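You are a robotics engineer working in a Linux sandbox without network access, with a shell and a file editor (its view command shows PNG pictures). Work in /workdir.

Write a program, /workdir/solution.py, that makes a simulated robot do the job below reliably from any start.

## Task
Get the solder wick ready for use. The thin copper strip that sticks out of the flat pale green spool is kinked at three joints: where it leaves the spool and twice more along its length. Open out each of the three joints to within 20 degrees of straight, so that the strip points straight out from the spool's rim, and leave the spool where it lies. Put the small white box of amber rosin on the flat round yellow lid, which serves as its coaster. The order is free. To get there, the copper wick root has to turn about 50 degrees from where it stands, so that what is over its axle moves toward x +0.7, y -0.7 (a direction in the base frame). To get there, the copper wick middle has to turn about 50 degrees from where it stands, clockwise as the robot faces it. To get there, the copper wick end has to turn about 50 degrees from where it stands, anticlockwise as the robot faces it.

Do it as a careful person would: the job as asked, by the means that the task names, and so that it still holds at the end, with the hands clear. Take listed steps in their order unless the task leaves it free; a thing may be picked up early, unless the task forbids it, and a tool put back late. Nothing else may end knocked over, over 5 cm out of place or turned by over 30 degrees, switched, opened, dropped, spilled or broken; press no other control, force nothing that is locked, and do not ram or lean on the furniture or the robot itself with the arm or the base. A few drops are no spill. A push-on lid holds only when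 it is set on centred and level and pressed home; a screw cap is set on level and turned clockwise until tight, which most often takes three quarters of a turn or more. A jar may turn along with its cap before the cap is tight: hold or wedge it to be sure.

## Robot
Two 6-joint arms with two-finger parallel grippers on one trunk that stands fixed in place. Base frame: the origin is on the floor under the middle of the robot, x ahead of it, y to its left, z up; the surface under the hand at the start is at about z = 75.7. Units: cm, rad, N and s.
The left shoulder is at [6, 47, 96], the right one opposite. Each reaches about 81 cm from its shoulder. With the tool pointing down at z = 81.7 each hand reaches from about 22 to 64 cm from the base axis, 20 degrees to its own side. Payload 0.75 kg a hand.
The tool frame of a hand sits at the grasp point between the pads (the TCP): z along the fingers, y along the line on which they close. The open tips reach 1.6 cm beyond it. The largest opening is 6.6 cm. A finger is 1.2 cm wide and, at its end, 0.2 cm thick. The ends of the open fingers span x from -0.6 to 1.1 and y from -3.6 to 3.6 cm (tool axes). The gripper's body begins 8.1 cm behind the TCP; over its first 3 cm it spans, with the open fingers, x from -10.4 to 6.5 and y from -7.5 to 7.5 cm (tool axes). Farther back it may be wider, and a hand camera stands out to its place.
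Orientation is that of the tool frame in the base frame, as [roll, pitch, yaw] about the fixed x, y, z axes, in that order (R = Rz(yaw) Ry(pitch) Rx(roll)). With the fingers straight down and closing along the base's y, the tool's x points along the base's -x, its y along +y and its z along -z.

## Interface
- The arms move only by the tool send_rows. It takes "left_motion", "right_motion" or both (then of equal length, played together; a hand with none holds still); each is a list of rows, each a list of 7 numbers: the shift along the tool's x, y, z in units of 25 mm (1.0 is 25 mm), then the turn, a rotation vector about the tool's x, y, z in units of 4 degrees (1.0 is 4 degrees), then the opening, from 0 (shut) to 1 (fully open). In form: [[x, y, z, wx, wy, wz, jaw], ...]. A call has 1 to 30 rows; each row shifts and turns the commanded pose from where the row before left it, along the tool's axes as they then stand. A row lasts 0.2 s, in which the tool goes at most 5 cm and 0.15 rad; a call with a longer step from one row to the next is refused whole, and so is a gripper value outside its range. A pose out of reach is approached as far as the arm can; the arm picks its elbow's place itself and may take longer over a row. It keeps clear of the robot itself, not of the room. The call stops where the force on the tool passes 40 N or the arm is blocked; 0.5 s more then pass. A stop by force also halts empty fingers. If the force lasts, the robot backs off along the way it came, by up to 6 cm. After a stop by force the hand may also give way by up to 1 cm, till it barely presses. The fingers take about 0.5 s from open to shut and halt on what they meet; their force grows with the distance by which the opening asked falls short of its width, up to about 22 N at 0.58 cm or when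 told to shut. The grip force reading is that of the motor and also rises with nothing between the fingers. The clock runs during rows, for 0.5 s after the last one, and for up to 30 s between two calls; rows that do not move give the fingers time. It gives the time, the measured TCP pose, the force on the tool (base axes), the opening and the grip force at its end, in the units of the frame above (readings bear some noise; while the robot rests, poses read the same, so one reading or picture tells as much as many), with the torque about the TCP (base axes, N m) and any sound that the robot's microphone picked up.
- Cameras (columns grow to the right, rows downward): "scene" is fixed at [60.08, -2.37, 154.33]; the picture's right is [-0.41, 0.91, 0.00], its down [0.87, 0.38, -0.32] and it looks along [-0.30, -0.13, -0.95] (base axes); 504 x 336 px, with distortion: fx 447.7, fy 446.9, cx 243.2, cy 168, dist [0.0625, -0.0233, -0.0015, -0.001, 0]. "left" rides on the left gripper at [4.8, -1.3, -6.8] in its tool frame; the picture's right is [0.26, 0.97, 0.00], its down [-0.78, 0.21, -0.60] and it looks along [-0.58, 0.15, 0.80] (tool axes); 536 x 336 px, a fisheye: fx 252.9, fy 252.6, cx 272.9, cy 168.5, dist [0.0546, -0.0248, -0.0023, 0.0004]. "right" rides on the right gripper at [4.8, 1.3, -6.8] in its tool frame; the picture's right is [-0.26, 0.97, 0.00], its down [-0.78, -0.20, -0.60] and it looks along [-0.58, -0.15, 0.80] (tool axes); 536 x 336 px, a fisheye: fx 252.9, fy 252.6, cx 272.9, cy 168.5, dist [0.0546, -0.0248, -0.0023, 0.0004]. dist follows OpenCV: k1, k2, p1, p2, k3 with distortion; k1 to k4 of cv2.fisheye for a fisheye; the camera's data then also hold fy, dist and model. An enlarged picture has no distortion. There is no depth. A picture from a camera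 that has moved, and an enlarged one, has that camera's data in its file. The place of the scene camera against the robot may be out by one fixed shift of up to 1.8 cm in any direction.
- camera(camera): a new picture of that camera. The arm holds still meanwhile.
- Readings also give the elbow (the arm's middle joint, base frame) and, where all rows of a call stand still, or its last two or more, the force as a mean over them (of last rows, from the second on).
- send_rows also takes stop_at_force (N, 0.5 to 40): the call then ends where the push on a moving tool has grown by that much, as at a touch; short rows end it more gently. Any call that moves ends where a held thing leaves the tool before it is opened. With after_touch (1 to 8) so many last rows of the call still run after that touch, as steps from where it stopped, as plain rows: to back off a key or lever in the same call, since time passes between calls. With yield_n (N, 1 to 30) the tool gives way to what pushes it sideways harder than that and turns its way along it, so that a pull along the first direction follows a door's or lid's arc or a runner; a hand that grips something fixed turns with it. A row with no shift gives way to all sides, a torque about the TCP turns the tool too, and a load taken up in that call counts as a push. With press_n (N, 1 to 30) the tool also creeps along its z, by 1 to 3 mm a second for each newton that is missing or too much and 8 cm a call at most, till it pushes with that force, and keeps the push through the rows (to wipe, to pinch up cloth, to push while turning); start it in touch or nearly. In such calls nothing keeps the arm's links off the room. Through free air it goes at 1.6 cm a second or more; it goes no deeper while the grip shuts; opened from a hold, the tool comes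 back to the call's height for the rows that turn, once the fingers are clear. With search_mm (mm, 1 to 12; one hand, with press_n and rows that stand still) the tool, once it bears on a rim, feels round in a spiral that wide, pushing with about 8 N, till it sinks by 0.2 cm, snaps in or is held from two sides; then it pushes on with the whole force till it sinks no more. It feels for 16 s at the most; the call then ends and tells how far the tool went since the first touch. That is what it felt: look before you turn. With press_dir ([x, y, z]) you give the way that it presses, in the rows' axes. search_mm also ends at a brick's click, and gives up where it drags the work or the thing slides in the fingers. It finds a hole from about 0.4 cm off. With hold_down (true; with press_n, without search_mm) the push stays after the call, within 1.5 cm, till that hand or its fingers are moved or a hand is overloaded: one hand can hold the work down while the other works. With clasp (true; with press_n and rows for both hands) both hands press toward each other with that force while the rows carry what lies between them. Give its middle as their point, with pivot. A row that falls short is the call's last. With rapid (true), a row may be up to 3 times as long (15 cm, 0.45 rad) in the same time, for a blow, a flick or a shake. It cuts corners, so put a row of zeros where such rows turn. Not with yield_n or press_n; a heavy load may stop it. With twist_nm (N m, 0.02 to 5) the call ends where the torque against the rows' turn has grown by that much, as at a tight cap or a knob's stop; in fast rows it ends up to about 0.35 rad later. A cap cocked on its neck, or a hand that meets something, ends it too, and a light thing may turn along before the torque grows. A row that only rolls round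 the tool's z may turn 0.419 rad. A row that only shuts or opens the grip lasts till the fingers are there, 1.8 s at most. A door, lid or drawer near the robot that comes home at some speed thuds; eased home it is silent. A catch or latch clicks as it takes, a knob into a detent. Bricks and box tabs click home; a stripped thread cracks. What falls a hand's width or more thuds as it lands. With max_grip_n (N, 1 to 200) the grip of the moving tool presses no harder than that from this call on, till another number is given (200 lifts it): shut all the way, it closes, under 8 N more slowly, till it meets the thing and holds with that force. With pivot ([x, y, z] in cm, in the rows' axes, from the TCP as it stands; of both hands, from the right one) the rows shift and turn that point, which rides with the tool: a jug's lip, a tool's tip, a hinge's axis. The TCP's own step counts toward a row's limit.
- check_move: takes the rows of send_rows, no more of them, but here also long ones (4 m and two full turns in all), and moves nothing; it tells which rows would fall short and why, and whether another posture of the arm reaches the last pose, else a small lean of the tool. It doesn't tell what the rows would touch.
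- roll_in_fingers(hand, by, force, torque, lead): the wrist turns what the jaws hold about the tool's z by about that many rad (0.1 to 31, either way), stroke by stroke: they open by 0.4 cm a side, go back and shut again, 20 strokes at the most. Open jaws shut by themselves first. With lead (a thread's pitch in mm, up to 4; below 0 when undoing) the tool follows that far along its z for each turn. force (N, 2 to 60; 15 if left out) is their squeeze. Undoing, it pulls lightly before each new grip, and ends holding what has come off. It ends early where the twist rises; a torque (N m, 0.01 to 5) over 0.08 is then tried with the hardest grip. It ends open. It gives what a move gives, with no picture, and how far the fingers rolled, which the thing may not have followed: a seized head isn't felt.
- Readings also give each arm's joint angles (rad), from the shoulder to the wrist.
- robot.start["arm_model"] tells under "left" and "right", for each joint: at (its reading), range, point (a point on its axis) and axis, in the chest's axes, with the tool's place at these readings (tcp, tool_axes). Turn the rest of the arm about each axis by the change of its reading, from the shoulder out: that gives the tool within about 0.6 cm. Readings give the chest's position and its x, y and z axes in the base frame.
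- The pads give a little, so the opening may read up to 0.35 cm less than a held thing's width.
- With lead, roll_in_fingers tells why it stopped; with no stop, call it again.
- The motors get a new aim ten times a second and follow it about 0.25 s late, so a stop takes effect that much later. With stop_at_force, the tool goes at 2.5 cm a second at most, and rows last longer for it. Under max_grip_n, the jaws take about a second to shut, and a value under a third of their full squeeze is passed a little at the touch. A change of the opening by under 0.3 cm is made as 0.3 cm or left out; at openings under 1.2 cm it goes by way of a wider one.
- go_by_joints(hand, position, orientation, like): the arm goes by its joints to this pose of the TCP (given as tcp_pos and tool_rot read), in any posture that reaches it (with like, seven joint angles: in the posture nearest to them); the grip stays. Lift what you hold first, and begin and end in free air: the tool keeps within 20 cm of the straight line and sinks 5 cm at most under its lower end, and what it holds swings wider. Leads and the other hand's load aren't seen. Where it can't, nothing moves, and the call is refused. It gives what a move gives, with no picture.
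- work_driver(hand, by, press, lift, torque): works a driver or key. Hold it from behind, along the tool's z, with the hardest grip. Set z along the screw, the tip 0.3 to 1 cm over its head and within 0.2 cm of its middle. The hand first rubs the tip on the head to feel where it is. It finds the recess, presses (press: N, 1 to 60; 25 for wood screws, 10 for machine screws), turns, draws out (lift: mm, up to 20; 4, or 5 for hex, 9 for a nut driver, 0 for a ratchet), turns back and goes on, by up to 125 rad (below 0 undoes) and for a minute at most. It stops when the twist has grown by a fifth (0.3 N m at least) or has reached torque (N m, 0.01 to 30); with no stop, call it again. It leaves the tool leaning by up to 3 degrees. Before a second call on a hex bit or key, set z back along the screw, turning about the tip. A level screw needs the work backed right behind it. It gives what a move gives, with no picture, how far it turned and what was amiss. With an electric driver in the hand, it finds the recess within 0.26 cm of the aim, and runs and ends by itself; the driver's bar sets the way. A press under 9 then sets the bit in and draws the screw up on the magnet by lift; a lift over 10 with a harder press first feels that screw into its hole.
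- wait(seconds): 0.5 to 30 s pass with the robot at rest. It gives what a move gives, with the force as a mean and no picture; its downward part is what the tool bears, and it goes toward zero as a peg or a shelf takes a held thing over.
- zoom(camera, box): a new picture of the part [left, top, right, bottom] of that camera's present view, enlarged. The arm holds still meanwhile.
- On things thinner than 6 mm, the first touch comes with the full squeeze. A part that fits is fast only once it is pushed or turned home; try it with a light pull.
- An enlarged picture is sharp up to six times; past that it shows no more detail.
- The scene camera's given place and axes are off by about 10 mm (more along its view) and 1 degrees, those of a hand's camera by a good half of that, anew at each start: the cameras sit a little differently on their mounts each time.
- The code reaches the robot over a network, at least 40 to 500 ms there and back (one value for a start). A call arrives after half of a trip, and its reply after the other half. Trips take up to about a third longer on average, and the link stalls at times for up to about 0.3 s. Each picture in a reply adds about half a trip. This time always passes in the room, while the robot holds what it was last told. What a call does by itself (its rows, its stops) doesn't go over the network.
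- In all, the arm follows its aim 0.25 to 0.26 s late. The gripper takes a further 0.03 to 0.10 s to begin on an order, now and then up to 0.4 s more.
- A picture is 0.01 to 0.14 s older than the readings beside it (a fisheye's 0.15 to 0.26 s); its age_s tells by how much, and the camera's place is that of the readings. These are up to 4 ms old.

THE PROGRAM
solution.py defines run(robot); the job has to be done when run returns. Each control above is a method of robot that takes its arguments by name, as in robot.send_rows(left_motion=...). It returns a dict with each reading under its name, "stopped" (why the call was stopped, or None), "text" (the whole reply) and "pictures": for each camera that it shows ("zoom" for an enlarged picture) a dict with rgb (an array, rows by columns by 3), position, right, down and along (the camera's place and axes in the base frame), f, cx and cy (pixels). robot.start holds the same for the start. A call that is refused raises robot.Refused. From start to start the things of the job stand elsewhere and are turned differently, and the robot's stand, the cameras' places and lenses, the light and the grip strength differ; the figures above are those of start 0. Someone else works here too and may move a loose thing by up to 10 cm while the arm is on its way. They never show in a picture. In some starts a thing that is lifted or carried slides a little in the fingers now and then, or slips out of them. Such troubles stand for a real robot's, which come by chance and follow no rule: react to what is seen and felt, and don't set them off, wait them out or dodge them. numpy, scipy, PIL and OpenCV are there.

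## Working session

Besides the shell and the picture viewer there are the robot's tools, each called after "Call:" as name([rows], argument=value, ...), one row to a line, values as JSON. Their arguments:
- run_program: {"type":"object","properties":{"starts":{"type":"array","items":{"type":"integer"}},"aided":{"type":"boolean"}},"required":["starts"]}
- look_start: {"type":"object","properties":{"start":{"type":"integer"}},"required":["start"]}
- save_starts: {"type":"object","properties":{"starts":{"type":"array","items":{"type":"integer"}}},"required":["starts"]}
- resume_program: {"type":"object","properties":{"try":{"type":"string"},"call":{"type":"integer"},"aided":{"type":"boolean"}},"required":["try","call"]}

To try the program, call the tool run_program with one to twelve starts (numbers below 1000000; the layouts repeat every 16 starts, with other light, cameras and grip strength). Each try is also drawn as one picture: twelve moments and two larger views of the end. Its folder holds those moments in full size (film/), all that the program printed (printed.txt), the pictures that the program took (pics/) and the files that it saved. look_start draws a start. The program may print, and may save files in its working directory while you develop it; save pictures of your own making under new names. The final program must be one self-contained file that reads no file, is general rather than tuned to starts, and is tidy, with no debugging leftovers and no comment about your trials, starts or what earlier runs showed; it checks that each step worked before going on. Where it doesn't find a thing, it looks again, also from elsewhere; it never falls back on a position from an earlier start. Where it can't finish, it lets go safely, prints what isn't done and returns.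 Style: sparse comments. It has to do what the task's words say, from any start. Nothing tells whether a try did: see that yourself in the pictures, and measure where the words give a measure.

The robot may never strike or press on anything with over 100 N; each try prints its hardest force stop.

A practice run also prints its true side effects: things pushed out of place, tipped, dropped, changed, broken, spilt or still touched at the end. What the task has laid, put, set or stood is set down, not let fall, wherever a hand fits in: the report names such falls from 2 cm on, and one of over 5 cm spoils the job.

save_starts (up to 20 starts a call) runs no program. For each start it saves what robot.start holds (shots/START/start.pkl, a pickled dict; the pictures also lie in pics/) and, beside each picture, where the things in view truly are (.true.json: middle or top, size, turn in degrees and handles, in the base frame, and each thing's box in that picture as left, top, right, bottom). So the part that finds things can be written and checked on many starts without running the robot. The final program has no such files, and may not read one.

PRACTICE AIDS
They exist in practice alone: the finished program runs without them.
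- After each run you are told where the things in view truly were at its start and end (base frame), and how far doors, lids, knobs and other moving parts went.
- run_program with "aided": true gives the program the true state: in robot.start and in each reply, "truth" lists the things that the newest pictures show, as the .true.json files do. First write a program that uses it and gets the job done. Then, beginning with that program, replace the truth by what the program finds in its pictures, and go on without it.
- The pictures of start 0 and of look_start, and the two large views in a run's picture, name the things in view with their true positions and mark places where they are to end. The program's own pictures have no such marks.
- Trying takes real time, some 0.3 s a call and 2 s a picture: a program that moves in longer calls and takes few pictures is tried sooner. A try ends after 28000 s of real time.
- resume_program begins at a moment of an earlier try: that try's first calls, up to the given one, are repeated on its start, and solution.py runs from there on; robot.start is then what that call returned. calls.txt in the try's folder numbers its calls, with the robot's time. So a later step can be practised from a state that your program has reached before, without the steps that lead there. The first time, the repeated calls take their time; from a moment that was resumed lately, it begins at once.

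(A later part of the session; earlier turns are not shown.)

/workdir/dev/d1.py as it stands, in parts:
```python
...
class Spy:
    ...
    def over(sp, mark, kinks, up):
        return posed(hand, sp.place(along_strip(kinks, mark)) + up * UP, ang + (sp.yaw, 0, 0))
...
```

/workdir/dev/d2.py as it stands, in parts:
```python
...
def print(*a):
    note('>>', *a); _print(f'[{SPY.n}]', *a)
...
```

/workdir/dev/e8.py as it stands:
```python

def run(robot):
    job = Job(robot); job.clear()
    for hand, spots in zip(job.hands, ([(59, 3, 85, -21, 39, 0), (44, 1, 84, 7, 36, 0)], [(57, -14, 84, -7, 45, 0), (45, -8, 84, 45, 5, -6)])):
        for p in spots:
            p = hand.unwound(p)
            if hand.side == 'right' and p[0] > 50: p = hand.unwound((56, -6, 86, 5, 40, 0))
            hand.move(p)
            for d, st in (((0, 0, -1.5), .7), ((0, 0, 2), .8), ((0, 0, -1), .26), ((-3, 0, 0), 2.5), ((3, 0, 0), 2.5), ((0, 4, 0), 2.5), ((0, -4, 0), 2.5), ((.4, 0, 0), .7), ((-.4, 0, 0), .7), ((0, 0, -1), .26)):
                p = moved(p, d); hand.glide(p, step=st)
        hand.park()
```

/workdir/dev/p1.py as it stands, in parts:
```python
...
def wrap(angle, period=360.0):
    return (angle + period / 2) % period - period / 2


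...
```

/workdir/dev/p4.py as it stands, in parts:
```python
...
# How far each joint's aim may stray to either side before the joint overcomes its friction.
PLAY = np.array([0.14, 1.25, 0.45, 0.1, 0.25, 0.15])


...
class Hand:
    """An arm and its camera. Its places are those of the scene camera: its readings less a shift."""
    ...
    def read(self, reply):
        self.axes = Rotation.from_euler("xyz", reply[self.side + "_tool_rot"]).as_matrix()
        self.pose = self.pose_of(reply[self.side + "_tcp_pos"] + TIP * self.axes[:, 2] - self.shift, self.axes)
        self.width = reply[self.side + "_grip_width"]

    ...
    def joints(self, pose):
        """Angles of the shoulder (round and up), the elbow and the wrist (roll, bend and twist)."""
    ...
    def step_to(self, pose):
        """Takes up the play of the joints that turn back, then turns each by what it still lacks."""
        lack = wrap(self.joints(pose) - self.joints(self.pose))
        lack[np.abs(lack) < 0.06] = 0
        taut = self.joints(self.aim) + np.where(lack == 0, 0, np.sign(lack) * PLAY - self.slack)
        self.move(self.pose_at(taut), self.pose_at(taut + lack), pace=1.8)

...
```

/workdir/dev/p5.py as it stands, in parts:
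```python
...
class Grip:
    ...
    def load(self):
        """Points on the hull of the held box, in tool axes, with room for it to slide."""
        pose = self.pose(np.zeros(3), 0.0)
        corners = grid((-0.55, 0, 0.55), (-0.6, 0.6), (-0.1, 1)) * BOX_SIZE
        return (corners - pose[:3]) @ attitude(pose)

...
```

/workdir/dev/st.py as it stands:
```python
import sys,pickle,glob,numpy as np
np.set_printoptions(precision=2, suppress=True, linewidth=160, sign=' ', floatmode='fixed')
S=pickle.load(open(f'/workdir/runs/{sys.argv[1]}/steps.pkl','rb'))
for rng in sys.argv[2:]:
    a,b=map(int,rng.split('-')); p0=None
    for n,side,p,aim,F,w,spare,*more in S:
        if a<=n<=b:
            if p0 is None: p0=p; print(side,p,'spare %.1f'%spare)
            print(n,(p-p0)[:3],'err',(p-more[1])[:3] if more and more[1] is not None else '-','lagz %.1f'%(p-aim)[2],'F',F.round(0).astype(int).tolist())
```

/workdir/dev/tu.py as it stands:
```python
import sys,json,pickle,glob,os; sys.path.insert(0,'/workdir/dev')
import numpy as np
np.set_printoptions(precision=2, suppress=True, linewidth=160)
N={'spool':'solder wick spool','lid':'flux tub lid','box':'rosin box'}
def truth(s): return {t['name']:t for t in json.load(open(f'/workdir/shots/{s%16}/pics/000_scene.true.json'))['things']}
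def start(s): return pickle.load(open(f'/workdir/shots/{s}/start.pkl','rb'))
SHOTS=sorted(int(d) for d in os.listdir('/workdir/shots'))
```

Call:
run_program(starts=[101,12])

```text
start 101: the program ran to its end; ended at 201 s after 120 calls; force stops 0; side effects: none; picture: runs/018_start101/film.png
truly, at the start (base frame, cm): rosin box middle [57.7, -20.1, 76.1], turned 74.0 degrees; flux tub lid middle [56.0, -5.0, 75.4], turned -90.0 degrees; microscope head middle [41.2, -50.0, 104.8], slid to -0.0 (shut -2.0, open 2.0); flux paste tub middle [46.9, -36.4, 77.8], turned 164.0 degrees; dust blower middle [41.8, -44.6, 78.8]; microscope cord middle [63.3, -41.9, 85.1]; battery cell pack middle [58.0, -39.3, 78.2], turned -90.0 degrees; heat tape roll middle [56.9, -39.5, 77.0], turned -90.0 degrees; solder wick spool middle [47.0, -11.0, 75.4], turned -90.0 degrees; grey chip middle [44.6, -54.2, 76.1], turned -94.0 degrees; green chip middle [45.8, -55.6, 76.1], turned -94.0 degrees; ports drawer middle [70.3, -12.1, 86.1], slid to 0.0 (shut 0.0, open 9.5); solder paste jar middle [41.6, -58.0, 77.5], turned 10.0 degrees; cameras drawer middle [70.3, 8.0, 86.1], slid to 0.0 (shut 0.0, open 9.5); speakers drawer middle [70.3, 1.3, 86.1], slid to 0.0 (shut 0.0, open 9.5); paste jar lid middle [48.5, -58.1, 76.4], turned -90.0 degrees
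truly, at the end (base frame, cm): rosin box middle [57.7, -20.1, 76.1], turned 74.0 degrees; flux tub lid middle [56.0, -5.0, 75.4], turned -90.0 degrees; solder wick spool middle [47.0, -11.0, 75.4], turned -90.0 degrees; microscope head middle [41.2, -50.0, 104.8], slid to -0.0 (shut -2.0, open 2.0); dust blower middle [41.8, -44.6, 78.8]; flux paste tub middle [46.9, -36.4, 77.8], turned 164.0 degrees
truly, parts that move: microscope head slides from -20 (shut) to 20 (open) mm: -0 at the start, -0 to -0 on the way, -0 at the end; ports drawer slides from 0 (shut) to 95 (open) mm: 0 at the start, 0 to 0 on the way, 0 at the end; cameras drawer slides from 0 (shut) to 95 (open) mm: 0 at the start, 0 to 0 on the way, 0 at the end; speakers drawer slides from 0 (shut) to 95 (open) mm: 0 at the start, 0 to 0 on the way, 0 at the end; keys drawer slides from 0 (shut) to 95 (open) mm: 0 at the start, 0 to 0 on the way, 0 at the end; shields drawer slides from 0 (shut) to 95 (open) mm: 0 at the start, 0 to 0 on the way, 0 at the end; chips drawer slides from 0 (shut) to 95 (open) mm: 0 at the start, 0 to 0 on the way, 0 at the end; motors drawer slides from 0 (shut) to 95 (open) mm: 0 at the start, 0 to 0 on the way, 0 at the end

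start 12: the program ran to its end; ended at 170 s after 126 calls; force stops 0; side effects: none; picture: runs/018_start12/film.png
truly, at the start (base frame, cm): copper wick root middle [43.5, -13.2, 75.9], turned to 49.9 degrees (shut -60.0, open 60.0); copper wick middle middle [44.4, -14.2, 76.5], turned to -50.0 degrees (shut -60.0, open 60.0); copper wick end middle [45.3, -15.2, 77.2], turned to 50.0 degrees (shut -60.0, open 60.0); rosin box middle [42.5, -17.6, 76.1], turned -67.0 degrees; flux tub lid middle [51.1, -5.0, 75.4], turned -90.0 degrees; microscope head middle [36.2, -50.0, 104.8], slid to -0.0 (shut -2.0, open 2.0); zoom knob middle [32.2, -52.3, 99.7], turned to 0.0 degrees (shut 0.0, open 270.0); solder wick spool middle [42.0, -11.0, 75.4], turned -90.0 degrees; speakers drawer middle [65.4, 1.3, 86.1], slid to 0.0 (shut 0.0, open 9.5); cameras drawer middle [65.4, 8.0, 86.1], slid to 0.0 (shut 0.0, open 9.5); motors drawer middle [65.4, -5.4, 86.1], slid to 0.0 (shut 0.0, open 9.5); shields drawer middle [65.4, 1.3, 81.4], slid to 0.0 (shut 0.0, open 9.5); chips drawer middle [65.4, 8.0, 81.4], slid to 0.0 (shut 0.0, open 9.5); flux paste tub middle [34.6, -36.1, 77.8], turned -6.0 degrees; trays drawer middle [65.4, -5.4, 81.4], slid to 0.0 (shut 0.0, open 9.5); parts cabinet middle [66.2, -2.0, 82.2], turned -90.0 degrees
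truly, at the end (base frame, cm): copper wick root middle [43.5, -13.2, 75.9], turned to 49.9 degrees (shut -60.0, open 60.0); copper wick middle middle [44.4, -14.2, 76.5], turned to -50.0 degrees (shut -60.0, open 60.0); copper wick end middle [45.3, -15.2, 77.2], turned to 50.0 degrees (shut -60.0, open 60.0); rosin box middle [42.5, -17.6, 76.1], turned -67.0 degrees; flux tub lid middle [51.1, -5.0, 75.4], turned -90.0 degrees; flux paste tub middle [34.6, -36.1, 77.8], turned -6.0 degrees; solder wick spool middle [42.0, -11.0, 75.4], turned -90.0 degrees; microscope head middle [36.2, -50.0, 104.8], slid to -0.0 (shut -2.0, open 2.0); dust blower middle [36.8, -44.6, 78.8]; ring light switch middle [43.0, -46.1, 102.3], turned to 44.0 degrees (shut 0.0, open 44.0)
truly, parts that move: copper wick root turns from -60 (shut) to 60 (open) degrees: 49.9 at the start, 49.9 to 49.9 on the way, 49.9 at the end; copper wick middle turns from -60 (shut) to 60 (open) degrees: -50 at the start, -50 to -50 on the way, -50 at the end; copper wick end turns from -60 (shut) to 60 (open) degrees: 50 at the start, 50 to 50 on the way, 50 at the end; microscope head slides from -20 (shut) to 20 (open) mm: -0 at the start, -0 to -0 on the way, -0 at the end; zoom knob turns from 0 (shut) to 270 (open) degrees: 0 at the start, 0 to 0 on the way, 0 at the end; speakers drawer slides from 0 (shut) to 95 (open) mm: 0 at the start, 0 to 0 on the way, 0 at the end; cameras drawer slides from 0 (shut) to 95 (open) mm: 0 at the start, 0 to 3.7 on the way, 1.8 at the end; motors drawer slides from 0 (shut) to 95 (open) mm: 0 at the start, 0 to 0 on the way, 0 at the end
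```

```bash
cd /workdir/dev; python3 st.py 018_start101 3-32 62-90; python3 - <<'E'
import pickle,numpy as np
for r in ('018_start101','018_start12'):
    S=[x for x in pickle.load(open(f'/workdir/runs/{r}/steps.pkl','rb')) if x[8] is not None and (x[0]>40 or r[-1]=='1')]
    e=np.array([x[2]-x[8] for x in S]); print(r,e.std(0).round(2),np.abs(e).max(0).round(2))
E
```

```text
left [ 58.86   2.96  85.37 -20.78  39.02  -0.66] spare 4.2
3 [ 0.00  0.00  0.00] err - lagz 0.4 F [-19, 18, 1]
4 [ 0.20 -0.13 -0.16] err [ 0.16 -0.15  0.30] lagz 0.5 F [-13, 12, 3]
5 [ 0.17  0.20 -1.12] err [ 0.09  0.18 -0.19] lagz 1.0 F [1, 0, 4]
6 [ 0.02  0.10 -1.43] err [-0.09  0.07 -0.03] lagz 1.0 F [3, -4, 6]
7 [ 0.25  0.13 -1.72] err [ 0.11  0.08  0.15] lagz 0.5 F [-14, 14, 4]
8 [ 0.13  0.15 -1.50] err [-0.09  0.06 -0.40] lagz -2.8 F [-2, 3, -10]
9 [ 0.34  0.03 -0.39] err [ 0.16 -0.04  0.09] lagz -2.7 F [2, -1, -8]
10 [ 0.37 -0.02  0.55] err [ 0.23 -0.06  0.41] lagz -2.3 F [17, -17, -6]
11 [ 0.20  0.02  0.22] err [-0.14  0.03 -0.14] lagz 0.5 F [1, -1, 1]
12 [ 0.40 -0.02  0.47] err [ 0.09 -0.02  0.27] lagz 0.6 F [-7, 6, 3]
13 [ 0.11  0.11 -0.33] err [-0.18  0.10 -0.34] lagz 1.0 F [1, -3, 4]
14 [ 0.26  0.04 -0.13] err [-0.00  0.03  0.03] lagz 0.4 F [-20, 20, 1]
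15 [ 0.23 -0.09 -0.36] err [ 0.00 -0.11 -0.02] lagz 1.0 F [4, -3, 6]
16 [ 0.14 -0.04 -0.69] err [-0.06 -0.07 -0.17] lagz 0.8 F [5, -6, 4]
17 [ 0.34  0.24 -0.62] err [ 0.17  0.21  0.07] lagz 0.3 F [-19, 19, 1]
18 [ 0.23  0.15 -0.72] err [ 0.08  0.11  0.15] lagz 0.5 F [-19, 20, 2]
19 [-1.50 -0.12 -1.02] err [-0.18 -0.22 -0.22] lagz -2.2 F [21, -20, -5]
20 [-2.80  0.09 -0.80] err [ 0.06  0.04  0.06] lagz -2.0 F [18, -20, -5]
21 [-1.38  0.03 -0.64] err [-0.05 -0.04  0.20] lagz 0.5 F [-17, 18, 2]
22 [ 0.10  0.07 -0.93] err [-0.04  0.02 -0.07] lagz 0.5 F [-20, 18, 1]
23 [ 0.17  2.02 -1.02] err [ 0.04 -0.04 -0.12] lagz -2.1 F [20, -20, -4]
24 [ 0.05  4.09 -0.85] err [-0.09  0.05  0.02] lagz -2.0 F [18, -19, -4]
25 [ 0.05  2.12 -0.70] err [-0.05  0.05  0.15] lagz 0.5 F [-19, 18, 1]
26 [ 0.17 -0.02 -0.94] err [ 0.02 -0.07 -0.07] lagz 0.5 F [-18, 20, 2]
27 [ 0.55  0.03 -0.90] err [ 0.01 -0.02 -0.03] lagz 0.4 F [-21, 20, 3]
28 [ 0.19  0.08 -1.04] err [ 0.04  0.03 -0.18] lagz -2.2 F [23, -23, -5]
29 [ 0.21  0.05 -1.01] err [ 0.03 -0.03  0.17] lagz -2.1 F [19, -18, -4]
30 [ 0.01 -0.11 -1.51] err [-0.16 -0.18 -0.19] lagz 0.7 F [5, -5, 5]
31 [ 0.26  0.25 -1.37] err [ 0.09  0.18  0.08] lagz 0.2 F [-15, 15, 3]
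32 [ 0.28 -0.03 -1.26] err [ 0.13 -0.08  0.34] lagz 0.5 F [-7, 8, 3]
left [43.96  0.97 82.50  6.91 35.81 -0.02] spare 6.5
62 [ 0.00  0.00  0.00] err [-0.04 -0.03  0.00] lagz -1.6 F [11, -19, -4]
63 [-31.53  17.62  14.28] err - lagz -0.2 F [5, -14, 0]
64 [11.82 -6.86  3.75] err - lagz 0.3 F [-13, -15, 2]
65 [11.94 -6.93  3.04] err [ 0.05 -0.03 -0.12] lagz 0.7 F [2, 3, 5]
66 [11.88 -6.99  2.55] err [-0.08 -0.06 -0.03] lagz 0.7 F [1, 4, 5]
67 [12.13 -7.01  2.13] err [ 0.08 -0.04  0.13] lagz 0.2 F [-13, -12, 3]
68 [12.22 -7.07  2.64] err [ 0.13 -0.07 -0.11] lagz -2.7 F [0, 0, -7]
69 [11.90 -6.85  3.22] err [-0.16  0.13 -0.15] lagz -2.2 F [15, 17, -6]
70 [12.11 -6.98  4.16] err [ 0.07 -0.01  0.16] lagz -2.6 F [0, 0, -9]
71 [12.37 -6.84  4.47] err [ 0.27  0.14  0.50] lagz 0.6 F [2, 2, 5]
72 [11.87 -7.20  3.34] err [-0.21 -0.22 -0.43] lagz 0.8 F [1, 1, 4]
73 [11.99 -6.87  3.52] err [-0.09  0.11 -0.05] lagz 0.1 F [-14, -14, 4]
74 [12.06 -7.07  3.20] err [-0.01 -0.09 -0.18] lagz 0.4 F [-2, -1, 4]
75 [12.16 -6.93  3.55] err [ 0.11  0.04  0.36] lagz 0.3 F [-6, -7, 3]
76 [11.96 -6.92  2.93] err [-0.08  0.06 -0.07] lagz 0.7 F [1, 1, 4]
77 [10.63 -7.08  2.81] err [ 0.13 -0.14 -0.15] lagz -2.2 F [16, 18, -5]
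78 [ 8.93 -6.96  3.14] err [-0.11  0.01  0.15] lagz -2.0 F [14, 16, -5]
79 [10.57 -6.98  3.15] err [ 0.09 -0.01  0.08] lagz 0.3 F [-12, -14, 2]
80 [11.95 -6.95  2.97] err [-0.10  0.03 -0.03] lagz 0.3 F [-14, -16, 1]
81 [12.09 -4.97  2.88] err [ 0.09 -0.01 -0.10] lagz 0.2 F [-14, -18, 1]
82 [12.08 -3.00  2.98] err [ 0.04 -0.03 -0.02] lagz 0.2 F [-16, -20, 1]
83 [11.85 -5.06  2.79] err [-0.21 -0.08 -0.19] lagz -2.4 F [16, 22, -5]
84 [11.97 -6.86  3.09] err [-0.07  0.12  0.09] lagz -2.2 F [16, 19, -5]
85 [12.32 -6.92  3.25] err [ 0.11 -0.00  0.21] lagz 0.2 F [-14, -16, 1]
86 [12.49 -6.98  2.99] err [ 0.05 -0.01 -0.01] lagz 0.2 F [-15, -16, 1]
87 [11.99 -6.86  2.81] err [-0.05  0.11 -0.19] lagz -2.2 F [17, 20, -5]
88 [11.83 -6.91  2.36] err [-0.17 -0.03 -0.29] lagz 0.3 F [0, 1, 3]
89 [12.18 -6.74  3.09] err [ 0.17  0.17  0.61] lagz 0.3 F [-14, -16, 1]
90 [12.01 -6.94  2.16] err [-0.01 -0.01 -0.16] lagz 0.7 F [1, 1, 5]
018_start101 [0.1  0.1  0.19 0.24 0.27 0.28] [0.27 0.32 0.61 0.77 0.94 1.07]
018_start12 [0.08 0.1  0.13 0.21 0.17 0.24] [0.27 0.28 0.43 0.61 0.47 0.68]
```

```bash
cd /workdir/dev; cat > t17.py <<'E'
import sys,pickle
from tu import *
for p in ('p1','p4'): exec(open(f'/workdir/dev/{p}.py').read())
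class R: start=start(0)
H={s:Hand(R,s) for s in ('left','right')}
rows=[]
for r in sys.argv[1:]:
  S=pickle.load(open(f'/workdir/runs/{r}/steps.pkl','rb'))
  for a,b in zip(S,S[1:]):
    if b[8] is None or a[1]!=b[1] or (r=='018_start12' and b[0]<40): continue
    h=H[b[1]]; qa,qb=h.joints(a[2]),h.joints(b[2]); rd=lambda q:np.array([-q[0] if b[1]=='left' else q[0],78.8-q[1],q[3]-11.16])
    rows.append((wrap(h.joints(b[8])-qa),wrap(qb-qa),wrap(h.joints(b[3])-h.joints(a[3])),qb[:3]-rd(b[7]),b[0],qb-h.joints(b[3]),rd(b[7])-rd(a[7])))
lack,got,cmd,diff,n,lag,gotr=map(np.array,zip(*rows))
print('IK-reading',diff.mean(0),diff.std(0))
for j in range(6):
    take=np.abs(cmd[:,j]-lack[:,j]); flip=take>PLAY[j]; over=(got[:,j]-lack[:,j])*np.sign(lack[:,j]); act=np.abs(lack[:,j])>0.06
    print(j,'flip n %d over %.2f sd %.2f'%(flip.sum(),over[flip].mean(),over[flip].std()),'| same n %d over %.2f sd %.2f'%((~flip&act).sum(),over[~flip&act].mean(),over[~flip&act].std()),'| idle sd %.2f'%got[~act,j].std())
for k in range(60,86): print(n[k],'lack',lack[k,1:3],'cmd',cmd[k,1:3],'got',got[k,1:3],'read',gotr[k,1:3],'lag',lag[k,1:3])
E
python3 t17.py 018_start101 018_start12
```

```text
IK-reading [-0.01 -0.01 -0.01] [0.04 0.05 0.09]
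0 flip n 58 over -0.02 sd 0.12 | same n 57 over -0.01 sd 0.10 | idle sd 0.06
1 flip n 57 over -0.14 sd 0.20 | same n 111 over 0.04 sd 0.18 | idle sd 0.08
2 flip n 91 over 0.05 sd 0.39 | same n 90 over 0.07 sd 0.36 | idle sd 0.39
3 flip n 75 over -0.00 sd 0.31 | same n 85 over 0.02 sd 0.25 | idle sd 0.26
4 flip n 82 over 0.01 sd 0.33 | same n 102 over 0.05 sd 0.33 | idle sd 0.25
5 flip n 77 over -0.04 sd 0.28 | same n 100 over 0.01 sd 0.31 | idle sd 0.34
67 lack [-0.73 -0.22] cmd [-0.73 -1.12] got [-0.72 -0.47] read [-0.69 -0.4 ] lag [0.4  0.31]
68 lack [ 0.56 -0.2 ] cmd [ 3.06 -0.19] got [ 0.28 -0.52] read [ 0.29 -0.52] lag [-2.38 -0.02]
69 lack [0.82 0.1 ] cmd [0.82 1.  ] got [0.71 0.17] read [0.74 0.23] lag [-2.49 -0.85]
70 lack [ 0.64 -0.33] cmd [ 0.64 -1.23] got [0.95 0.05] read [ 0.86 -0.11] lag [-2.18  0.42]
71 lack [-0.18  0.03] cmd [-2.68 -0.01] got [-0.06 -0.46] read [ 0.   -0.29] lag [ 0.44 -0.03]
72 lack [-0.3   0.51] cmd [-0.3   1.41] got [-0.47  0.73] read [-0.4   0.69] lag [ 0.27 -0.72]
73 lack [-0.01 -0.19] cmd [ 0.   -1.09] got [-0.16 -0.37] read [-0.17 -0.4 ] lag [0.11 0.  ]
74 lack [-0.04  0.2 ] cmd [-0.   1.1] got [-0.03  0.59] read [-0.11  0.52] lag [ 0.08 -0.51]
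75 lack [-0.19 -0.37] cmd [-0.19 -1.27] got [-0.06 -0.76] read [-0.11 -0.8 ] lag [0.2 0. ]
76 lack [-0.32  0.4 ] cmd [-0.32  1.3 ] got [-0.25  0.58] read [-0.17  0.8 ] lag [ 0.27 -0.72]
77 lack [2.07 3.94] cmd [4.58 3.94] got [1.96 3.99] read [2.01 3.9 ] lag [-2.35 -0.67]
78 lack [2.03 3.56] cmd [2.03 3.56] got [2.32 3.85] read [2.29 3.9 ] lag [-2.06 -0.37]
79 lack [-2.08 -3.83] cmd [-4.59 -4.73] got [-2.07 -3.87] read [-2.12 -3.9 ] lag [0.46 0.49]
80 lack [-2.28 -4.15] cmd [-2.28 -4.15] got [-2.29 -4.13] read [-2.18 -4.13] lag [0.44 0.51]
81 lack [-3.45 -6.66] cmd [-3.45 -6.66] got [-3.51 -6.52] read [-3.61 -6.59] lag [0.39 0.66]
82 lack [-3.99 -8.02] cmd [-3.99 -8.02] got [-4.26 -8.65] read [-4.18 -8.48] lag [0.11 0.02]
83 lack [4.22 8.23] cmd [6.72 9.14] got [4.33 8.7 ] read [4.3  8.48] lag [-2.28 -0.41]
84 lack [3.46 6.44] cmd [3.46 6.44] got [3.61 6.66] read [3.61 6.82] lag [-2.13 -0.19]
85 lack [-0.37 -0.67] cmd [-2.87 -1.58] got [-0.11 -0.51] read [-0.23 -0.63] lag [0.63 0.88]
86 lack [-0.64 -0.85] cmd [-0.64 -0.85] got [-0.94 -1.43] read [-0.8  -1.38] lag [0.32 0.3 ]
87 lack [0.9  1.72] cmd [3.4  2.63] got [0.56 1.31] read [0.52 1.38] lag [-2.52 -1.02]
88 lack [-0.1   0.17] cmd [-2.6   0.17] got [0.16 1.26] read [0.11 1.09] lag [0.24 0.08]
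89 lack [-0.36 -0.92] cmd [-0.36 -1.82] got [-0.26 -1.83] read [-0.23 -1.78] lag [0.35 0.07]
90 lack [-0.2   1.07] cmd [-0.2   1.97] got [-0.44  0.93] read [-0.4   0.92] lag [ 0.12 -0.97]
91 lack [0.13 0.31] cmd [2.63 0.31] got [0.28 0.85] read [0.29 0.97] lag [-2.23 -0.43]
92 lack [-0.26 -0.38] cmd [-2.76 -1.29] got [-0.17 -0.67] read [-0.17 -0.69] lag [0.36 0.19]
```

```bash
cd /workdir/dev; python3 - <<'E'
s=open('p4.py').read()
s=s.replace("PLAY = np.array([0.14, 1.25, 0.45, 0.1, 0.25, 0.15])\n","PLAY = np.array([0.14, 1.3, 0.4, 0.1, 0.22, 0.15])\nNEAR_ENOUGH = np.array([0.09, 0.09, 0, 0.4, 0.4, 0.4])\n")
s=s.replace("""        lack = wrap(self.joints(pose) - self.joints(self.pose))
""","""        pose = pose - np.clip(pose - self.pose, -NEAR_ENOUGH, NEAR_ENOUGH)
        lack = wrap(self.joints(pose) - self.joints(self.pose))
""")
open('p4.py','w').write(s)
s=open('e8.py').read()
s=s.replace("(59, 3, 85, -21, 39, 0)","(54, -2, 85, -21, 39, 0)")
open('e8.py','w').write(s)
E
./mk.sh p1.py p2.py p3.py p4.py p5.py p6.py e8.py d2.py
```

```text
1230 /workdir/solution.py
```

Call:
run_program(starts=[101])

```text
start 101: the program ran to its end; ended at 203 s after 119 calls; force stops 0; side effects: none; picture: runs/019_start101/film.png
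truly, at the start (base frame, cm): rosin box middle [57.7, -20.1, 76.1], turned 74.0 degrees; flux tub lid middle [56.0, -5.0, 75.4], turned -90.0 degrees; microscope head middle [41.2, -50.0, 104.8], slid to -0.0 (shut -2.0, open 2.0); flux paste tub middle [46.9, -36.4, 77.8], turned 164.0 degrees; dust blower middle [41.8, -44.6, 78.8]; microscope cord middle [63.3, -41.9, 85.1]; battery cell pack middle [58.0, -39.3, 78.2], turned -90.0 degrees; heat tape roll middle [56.9, -39.5, 77.0], turned -90.0 degrees; solder wick spool middle [47.0, -11.0, 75.4], turned -90.0 degrees; grey chip middle [44.6, -54.2, 76.1], turned -94.0 degrees; green chip middle [45.8, -55.6, 76.1], turned -94.0 degrees; ports drawer middle [70.3, -12.1, 86.1], slid to 0.0 (shut 0.0, open 9.5); solder paste jar middle [41.6, -58.0, 77.5], turned 10.0 degrees; cameras drawer middle [70.3, 8.0, 86.1], slid to 0.0 (shut 0.0, open 9.5); speakers drawer middle [70.3, 1.3, 86.1], slid to 0.0 (shut 0.0, open 9.5); paste jar lid middle [48.5, -58.1, 76.4], turned -90.0 degrees
truly, at the end (base frame, cm): rosin box middle [57.7, -20.1, 76.1], turned 74.0 degrees; flux tub lid middle [56.0, -5.0, 75.4], turned -90.0 degrees; solder wick spool middle [47.0, -11.0, 75.4], turned -90.0 degrees; microscope head middle [41.2, -50.0, 104.8], slid to -0.0 (shut -2.0, open 2.0); dust blower middle [41.8, -44.6, 78.8]; flux paste tub middle [46.9, -36.4, 77.8], turned 164.0 degrees
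truly, parts that move: microscope head slides from -20 (shut) to 20 (open) mm: -0 at the start, -0 to -0 on the way, -0 at the end; ports drawer slides from 0 (shut) to 95 (open) mm: 0 at the start, 0 to 0 on the way, 0 at the end; cameras drawer slides from 0 (shut) to 95 (open) mm: 0 at the start, 0 to 0 on the way, 0 at the end; speakers drawer slides from 0 (shut) to 95 (open) mm: 0 at the start, 0 to 0 on the way, 0 at the end; keys drawer slides from 0 (shut) to 95 (open) mm: 0 at the start, 0 to 0 on the way, 0 at the end; motors drawer slides from 0 (shut) to 95 (open) mm: 0 at the start, 0 to 0 on the way, 0 at the end; shields drawer slides from 0 (shut) to 95 (open) mm: 0 at the start, 0 to 0 on the way, 0 at the end; trays drawer slides from 0 (shut) to 95 (open) mm: 0 at the start, 0 to 0 on the way, 0 at the end
```

```bash
cd /workdir/dev; python3 st.py 019_start101 3-17 28-34 62-76 86-92; python3 - <<'E'
import pickle,numpy as np
for r in ('019_start101',):
    S=[x for x in pickle.load(open(f'/workdir/runs/{r}/steps.pkl','rb')) if x[8] is not None]
    e=np.array([x[2]-x[8] for x in S]); print(r,e.std(0).round(2),np.abs(e).max(0).round(2))
E
```

```text
left [ 53.74  -1.96  85.40 -20.72  38.90  -0.38] spare 3.9
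3 [ 0.00  0.00  0.00] err - lagz 0.4 F [-15, 21, 2]
4 [ 0.13 -0.10 -0.38] err [ 0.07 -0.09  0.09] lagz 1.0 F [0, -1, 4]
5 [ 0.13 -0.04 -1.04] err [-0.00 -0.02 -0.09] lagz 0.9 F [0, 0, 5]
6 [ 0.16 -0.10 -1.34] err [-0.04 -0.07  0.09] lagz 1.0 F [1, -2, 6]
7 [ 0.15 -0.12 -1.84] err [-0.11 -0.07  0.07] lagz 1.1 F [4, -5, 5]
8 [ 0.40 -0.03 -1.04] err [ 0.21  0.06  0.16] lagz -2.4 F [-3, 4, -8]
9 [ 0.36 -0.01 -0.85] err [ 0.13  0.06 -0.30] lagz -2.7 F [-1, 3, -8]
10 [ 0.32  0.04 -0.06] err [ 0.06  0.08 -0.16] lagz -2.8 F [-1, 1, -9]
11 [ 0.15  0.16 -0.91] err [-0.16  0.14 -0.67] lagz 0.1 F [8, -11, 1]
12 [ 0.37 -0.01  0.41] err [ 0.07 -0.01  0.81] lagz -2.7 F [-2, 2, -10]
13 [ 0.31 -0.12 -0.36] err [ 0.02 -0.11  0.20] lagz 1.1 F [3, -6, 4]
14 [ 0.20 -0.01 -1.23] err [-0.08  0.02 -0.49] lagz 0.6 F [-15, 20, 2]
15 [ 0.37 -0.12 -0.33] err [ 0.10 -0.08  0.57] lagz -2.5 F [14, -19, -5]
16 [-1.17 -0.17 -0.82] err [ 0.01 -0.09 -0.21] lagz -2.2 F [18, -24, -4]
17 [-2.61 -0.11 -0.85] err [ 0.13 -0.07  0.05] lagz -2.1 F [16, -23, -4]
left [ 54.03  -2.00  83.73 -20.89  38.79  -0.09] spare 3.8
28 [ 0.00  0.00  0.00] err [-0.03  0.02 -0.20] lagz 0.8 F [-4, 5, 4]
29 [-0.01 -0.01 -0.04] err [-0.01  0.00 -0.03] lagz 0.7 F [-4, 6, 4]
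30 [ 0.00 -0.06 -0.10] err [ 0.03 -0.06  0.13] lagz 0.9 F [4, -5, 5]
31 [-10.01   3.21  -1.38] err - lagz -1.6 F [13, -22, -7]
32 [-10.06   3.29  -1.33] err [-0.05  0.15  0.00] lagz -1.6 F [13, -21, -7]
33 [-10.10   3.17  -1.29] err [-0.08  0.10 -0.01] lagz -1.7 F [6, -14, -5]
34 [-10.06   3.05  -1.25] err [-0.03  0.05 -0.01] lagz -1.7 F [11, -20, -6]
right [55.96 -6.11 85.65  5.42 40.05 -0.61] spare 6.5
62 [ 0.00  0.00  0.00] err [ 0.08 -0.10 -0.02] lagz 0.7 F [2, 3, 6]
63 [ 0.00 -0.02 -0.56] err [ 0.02 -0.13  0.01] lagz 0.7 F [1, 4, 4]
64 [-0.09  0.13 -1.20] err [-0.13  0.02 -0.05] lagz 0.7 F [1, 3, 5]
65 [ 0.01  0.27 -0.46] err [ 0.06  0.15  0.06] lagz -2.6 F [0, 0, -10]
66 [ 0.10  0.29  0.52] err [ 0.10  0.17  0.35] lagz -2.3 F [11, 13, -7]
67 [ 0.03  0.32  0.85] err [-0.02  0.21 -0.01] lagz -2.3 F [11, 13, -6]
68 [-0.14 -0.00  0.16] err [-0.17 -0.28 -0.52] lagz 0.5 F [-8, -7, 3]
69 [ 0.06  0.32  1.03] err [ 0.03  0.07  0.52] lagz -2.3 F [8, 10, -6]
70 [-0.11  0.36  0.02] err [-0.15  0.15 -0.33] lagz 0.7 F [2, 2, 6]
71 [-0.05  0.31  0.23] err [-0.09  0.13  0.04] lagz -2.6 F [3, 5, -8]
72 [-0.02  0.12 -0.07] err [-0.06 -0.02 -0.09] lagz 0.7 F [2, 3, 6]
73 [-0.03  0.14 -0.18] err [-0.07  0.03 -0.03] lagz 0.6 F [2, 2, 6]
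74 [-1.31  0.25 -0.02] err [ 0.19  0.12  0.15] lagz -2.1 F [16, 17, -5]
75 [-2.96  0.22 -0.09] err [-0.00  0.11  0.06] lagz -2.0 F [14, 18, -5]
76 [-1.54  0.24 -0.16] err [-0.08  0.07 -0.04] lagz 0.3 F [-14, -14, 1]
right [55.99 -6.05 85.02  5.31 40.11 -0.09] spare 6.6
86 [ 0.00  0.00  0.00] err [-0.00 -0.04 -0.01] lagz 0.7 F [2, 3, 5]
87 [-0.07 -0.06 -0.31] err [-0.08 -0.10 -0.15] lagz 0.6 F [-4, -4, 5]
88 [-0.08 -0.05 -0.35] err [-0.09 -0.09 -0.01] lagz 0.5 F [-4, -4, 4]
89 [-0.10 -0.05 -0.56] err [-0.11 -0.09 -0.04] lagz 0.5 F [-7, -8, 5]
90 [-10.97  -2.53  -2.16] err - lagz -1.1 F [-6, -6, -5]
91 [-11.02  -2.23  -2.30] err [-0.04  0.01  0.04] lagz 0.3 F [-13, -15, 0]
92 [-11.12  -2.13  -2.46] err [-0.13 -0.17  0.05] lagz -1.7 F [14, 17, -2]
019_start101 [0.09 0.11 0.18 0.25 0.24 0.31] [0.24 0.34 0.81 0.59 0.82 0.88]
```

```bash
cd /workdir/dev; wc -l p*.py d2.py; cat p1.py p2.py
```

```text
  231 p1.py
   48 p2.py
  195 p3.py
  176 p3_old.py
  264 p4.py
  246 p4_old.py
  158 p5.py
  241 p6.py
   82 d2.py
 1641 total
"""Presses the solder wick's strip flat and stands the rosin box on the yellow lid.

Lengths are in cm and angles in degrees, in the base frame, unless said otherwise.
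"""
import itertools

import cv2
import numpy as np
from scipy.spatial.transform import Rotation

BENCH = 75.0
UP = np.array([0.0, 0.0, 1.0])

SPOOL_RADIUS, SPOOL_HEIGHT = 2.25, 0.8
LABEL_RADII = (1.235, 0.68)
STRIP_ROOT = np.array([2.13, -0.56, 0.29])
STRIP_LENGTHS, STRIP_SWERVES = np.array([1.6, 1.6, 1.8]), (3.0, -6.0, -6.0)
LID_RADIUS, LID_HEIGHT = 3.52, 0.9
BOX_SIZE = np.array([4.8, 2.0, 2.2])
WINDOW = (-0.03, 2.3, 0.9)


class Trouble(Exception):
    """A step did not work out; the job goes on from a fresh look."""


def turn(axis, angle):
    return Rotation.from_euler(axis, angle, degrees=True).as_matrix()


def heading(angle):
    return np.array([np.cos(np.radians(angle)), np.sin(np.radians(angle)), 0.0])


def bearing(vectors):
    return np.degrees(np.arctan2(vectors[..., 1], vectors[..., 0]))


def unit(vectors):
    return vectors / (np.linalg.norm(vectors, axis=-1, keepdims=True) + 1e-9)


def angle_between(a, b):
    return np.degrees(np.arccos(np.clip(np.sum(a * b, -1), -1, 1)))


def excess(value, limit):
    return np.maximum(value - limit, 0)


def wrap(angle, period=360.0):
    return (angle + period / 2) % period - period / 2


def apart(a, b):
    return float(np.hypot(a[0] - b[0], a[1] - b[1]))


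def ring(radius, count, height=0.0):
    a = np.linspace(0, 2 * np.pi, count, endpoint=False)
    return np.column_stack([radius * np.cos(a), radius * np.sin(a), np.full(count, height)])


def grid(*axes):
    return np.array(list(itertools.product(*axes)), float)


# ---------------------------------------------------------------- pictures

class View:
    """A picture with its camera's geometry and its colours taken against the white bench."""

    def __init__(self, picture, shift=0.0, pivot=None):
        self.rgb = np.asarray(picture["rgb"])
        self.pivot = pivot
        self.hidden = np.zeros(self.rgb.shape[:2], np.uint8)
        self.at = np.asarray(picture["position"], float) + shift
        self.axes = np.array([picture[k] for k in ("right", "down", "along")], float)
        self.focal = np.array([picture["f"], picture.get("fy", picture["f"])], float)
        self.middle = np.array([picture["cx"], picture["cy"]], float)
        self.model = picture.get("model")
        self.dist = np.asarray(picture.get("dist", ()), float)
        smooth = cv2.GaussianBlur(self.rgb.astype(np.float32), (0, 0), 0.8) + 4
        flat = smooth[::3, ::3].reshape(-1, 3)
        pale = flat[flat.min(1) > 0.62 * flat.max(1)]
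        pale = pale[pale.sum(1) >= np.percentile(pale.sum(1), 60)] if len(pale) else flat
        self.colour = (smooth / np.median(pale, axis=0)).astype(np.float32)

    def pixels(self, points):
        c = (np.asarray(points, float) - self.at) @ self.axes.T
        depth = np.maximum(c[..., 2], 1e-3)
        x, y = c[..., 0] / depth, c[..., 1] / depth
        k, r2 = self.dist, x * x + y * y
        if self.model == "fisheye":
            r = np.sqrt(r2) + 1e-9
            t = np.arctan(r)
            s = t * (1 + k[0] * t**2 + k[1] * t**4 + k[2] * t**6 + k[3] * t**8) / r
            x, y = x * s, y * s
        elif len(k):
            r2 = np.minimum(r2, 1.5)
            s = 1 + k[0] * r2 + k[1] * r2**2 + k[4] * r2**3
            x, y = (x * s + 2 * k[2] * x * y + k[3] * (r2 + 2 * x * x),
                    y * s + 2 * k[3] * x * y + k[2] * (r2 + 2 * y * y))
        return np.stack([x, y], -1) * self.focal + self.middle

    def shows(self, points):
        uv = self.pixels(points)
        return np.all((uv >= 1) & (uv <= np.array(self.rgb.shape[1::-1]) - 2), axis=-1)

    def scale(self, point):
        """Pixels per cm at that point."""
        return self.focal[0] / max((point - self.at) @ self.axes[2], 1.0)

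    def frame(self, centre, radius):
        """The part of the picture to enlarge, to see what lies within the radius of that point."""
        size = np.array(self.rgb.shape[1::-1])
        half = self.focal[0] * np.arctan(radius / np.linalg.norm(centre - self.at))
        half = np.minimum(half, size / 2)
        middle = np.clip(self.pixels(centre), half, size - half)
        return [int(v) for v in (*(middle - half), *(middle + half))]

    def hide(self, points):
        """Leaves out of all fits what lies behind the hull of these points."""
        hull = cv2.convexHull(np.clip(self.pixels(points), -9000, 9000).astype(np.int32))
        cv2.fillConvexPoly(self.hidden, hull, 1)


class Chart:
    """A view redrawn to scale on a level plane; rows run along x, columns along y."""

    def __init__(self, view, centre, half, cell):
        self.cell = cell
        self.corner = np.asarray(centre, float) - [*np.broadcast_to(half, 2), 0]
        size = np.round(2 * np.broadcast_to(half, 2) / cell).astype(int) + 1
        self.points = self.place(np.moveaxis(np.indices(size), 0, -1))
        self.seen = view.shows(self.points)
        self.colour = sample(view.colour, view.pixels(self.points), 0.01)

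    def place(self, index):
        index = np.asarray(index, float)
        return self.corner + self.cell * np.concatenate([index, 0 * index[..., :1]], -1)

    def read(self, image, points):
        return sample(image, ((points - self.corner) / self.cell)[..., 1::-1])

    def disc(self, radius):
        n = 2 * max(1, round(radius / self.cell)) + 1
        return cv2.getStructuringElement(cv2.MORPH_ELLIPSE, (n, n))

    def morph(self, mask, operation, radius):
        return cv2.morphologyEx(mask.astype(np.uint8), operation, self.disc(radius)) > 0

    def blobs(self, mask, least, most):
        """Middle, area and mask of each patch whose area (cm²) lies between the limits."""
        count, labels, stats, middles = cv2.connectedComponentsWithStats(mask.astype(np.uint8))
        areas = stats[:, cv2.CC_STAT_AREA] * self.cell**2
        return [(self.place(middles[i][::-1]), areas[i], labels == i)
                for i in range(1, count) if least <= areas[i] <= most]


def sample(image, uv, outside=None):
    """The image's values at these (column, row) places between its pixels."""
    flat = np.asarray(uv, np.float32).reshape(-1, 2)
    block = np.resize(flat, (len(flat) // 1024 + 1, 1024, 2))
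    border = cv2.BORDER_REPLICATE if outside is None else cv2.BORDER_CONSTANT
    values = cv2.remap(np.asarray(image, np.float32), block, None, cv2.INTER_LINEAR,
                       borderMode=border, borderValue=(outside or 0,) * 3)
    return values.reshape(-1, *image.shape[2:])[:len(flat)].reshape(*uv.shape[:-1], *image.shape[2:])


def tints(colour):
    """How red and how blue a colour is against its green, and how light it is."""
    r, g, b = np.moveaxis(np.maximum(colour, 1e-3), -1, 0)
    return np.log(r / g), np.log(b / g), np.maximum(np.maximum(r, g), b)


def is_green(colour):
    red, blue, light = tints(colour)
    return (red < -0.12) & (blue < 0.1 - 0.1 * red) & (blue > 0.75 * red) & (light > 0.35)


def is_yellow(colour):
    red, blue, light = tints(colour)
    return (blue < -0.27) & (red > -0.1) & (red < -0.42 * blue) & (light > 0.35)


def is_amber(colour):
    red, blue, light = tints(colour)
    return (red > 0.3) & (blue < -0.4) & (light > 0.25)


def is_blue(colour):
    red, blue, _ = tints(colour)
    return (red < -0.6) & (blue > 0.12)


def is_bench(colour):
    red, blue, light = tints(colour)
    return (np.abs(red) < 0.12) & (np.abs(blue) < 0.16) & (light > 0.45)


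def filled(mask):
    outlines, _ = cv2.findContours(mask.astype(np.uint8), cv2.RETR_EXTERNAL, cv2.CHAIN_APPROX_NONE)
    return cv2.drawContours(np.zeros(mask.shape, np.uint8), outlines, -1, 1, -1) > 0


def spot_things(view):
    """Rough places of the spool, the lid and the box's amber window, or None for each not seen."""
    chart = Chart(view, (47, 0, BENCH + 1), (25, 42), 0.15)
    colour = chart.colour
    bench, blue = is_bench(colour), is_blue(colour)

    def best(candidates, radius, area):
        scored = []
        for middle, size, flaw in candidates:
            round_it = middle + ring(radius, 24)
            flaw += abs(np.log(size / area)) + 3 * chart.read(blue, round_it).mean()
            flaw += 1 - chart.read(bench, round_it).mean()
            scored.append((flaw, middle))
        flaw, middle = min(scored, key=lambda s: s[0], default=(np.inf, None))
        return middle if flaw < 1.3 else None

    green = is_green(colour)
    spools = [(middle, size, 3 * abs(green[mask].mean() - 0.78)) for middle, size, mask
              in chart.blobs(filled(chart.morph(green, cv2.MORPH_CLOSE, 0.3)), 8, 30)]
    yellow = chart.morph(is_yellow(colour), cv2.MORPH_OPEN, 0.45)
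    lids = [(middle, size, 5 * colour[chart.morph(mask, cv2.MORPH_ERODE, 0.6)][:, 2].std())
            for middle, size, mask in chart.blobs(yellow, 18, 75)]
    amber = chart.morph(is_amber(colour), cv2.MORPH_OPEN, 0.45)
    windows = [(middle, size, 0) for middle, size, _ in chart.blobs(amber, 1.3, 10)]
    return {"spool": best(spools, 3.2, 16), "lid": best(lids, 4.8, 40), "box": best(windows, 2.4, 3.8)}


# ---------------------------------------------------------------- fixtures

CABINET_HEIGHT, HANDLE_LENGTH = 14.5, 1.2
MAT_DEPTH, MAT_HEIGHT, CLUTTER_HEIGHT = 28.6, 1.1, 7.0
# Head, nearer eyepiece and boom of the microscope: rods (end, end, radius) from the mat's near corner.
MICROSCOPE = (((7.1, -19.1, 19), (7.1, -19.1, 33), 5.3), ((-3.7, -15.7, 42), (5.1, -15.7, 34), 2.0),
              ((7.1, -19.1, 28), (32, -19.1, 28), 5.0))


def find_cabinet(chart, things):
    """Footprint of the drawer cabinet behind the lid, and of what is out of sight beside it."""
    x, y = chart.points[..., 0], chart.points[..., 1]
    red, blue, light = tints(chart.colour)
    lid = things["lid"].at
    seen = chart.morph(chart.seen, cv2.MORPH_ERODE, 0.5)
    zone = seen & (x > lid[0] + LID_RADIUS) & (np.abs(y - lid[1]) < 22)
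    zone &= ~chart.morph(is_blue(chart.colour), cv2.MORPH_DILATE, 2.5)
    for thing in things.values():
        zone &= np.hypot(x - thing.at[0], y - thing.at[1]) > 4.3
    slate = zone & (blue > 0.14) & (red < -0.08)
    seams = zone & (light < 0.88 * cv2.morphologyEx(light, cv2.MORPH_CLOSE, chart.disc(0.6)))
    body = chart.morph(chart.morph(slate | seams, cv2.MORPH_CLOSE, 2.2), cv2.MORPH_OPEN, 0.5)
    worth = 5 * slate + (np.abs(y - lid[1]) < 10)
    body = max((mask for _, _, mask in chart.blobs(body, 3, np.inf)), key=lambda m: worth[m].sum(), default=None)
    if body is None or worth[body].sum() < 50:
        return x > max(lid[0] + 2 * LID_RADIUS, x[seen & (np.abs(y - lid[1]) < 1)].max() - HANDLE_LENGTH)
    front = np.percentile(x[body], 0.3)
    face = (x > front) & (x < front + 2)
    taken = (body & (x < front + 4)).any(0) | (face & ~seen).any(0)
    return (x > front - HANDLE_LENGTH) & taken


def find_mat(chart, things):
    """The near left corner of the blue mat; where it is not seen, it may begin at the picture's edge."""
    spool = things["spool"].at
    blue = chart.points[chart.morph(is_blue(chart.colour), cv2.MORPH_OPEN, 0.5)]
    if len(blue) < 60:
        abreast = chart.seen & (np.abs(chart.points[..., 0] - spool[0]) < 8)
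        return np.array([spool[0] - MAT_DEPTH / 2, chart.points[abreast, 1].min(), BENCH])
    edge = np.percentile(blue[:, 1], 99.7)
    near, far = np.percentile(blue[blue[:, 1] > edge - 2.5, 0], (0.3, 99.7))
    cut_off = chart.read(~is_bench(chart.colour) | ~chart.seen,
                         np.array([(near - 3, edge - 1, 0), (far + 3, edge - 1, 0)])) > 0.5
    if cut_off[0]:
        near = (near + far - MAT_DEPTH) / 2 if cut_off[1] else far - MAT_DEPTH
    return np.array([near, edge, BENCH])
```

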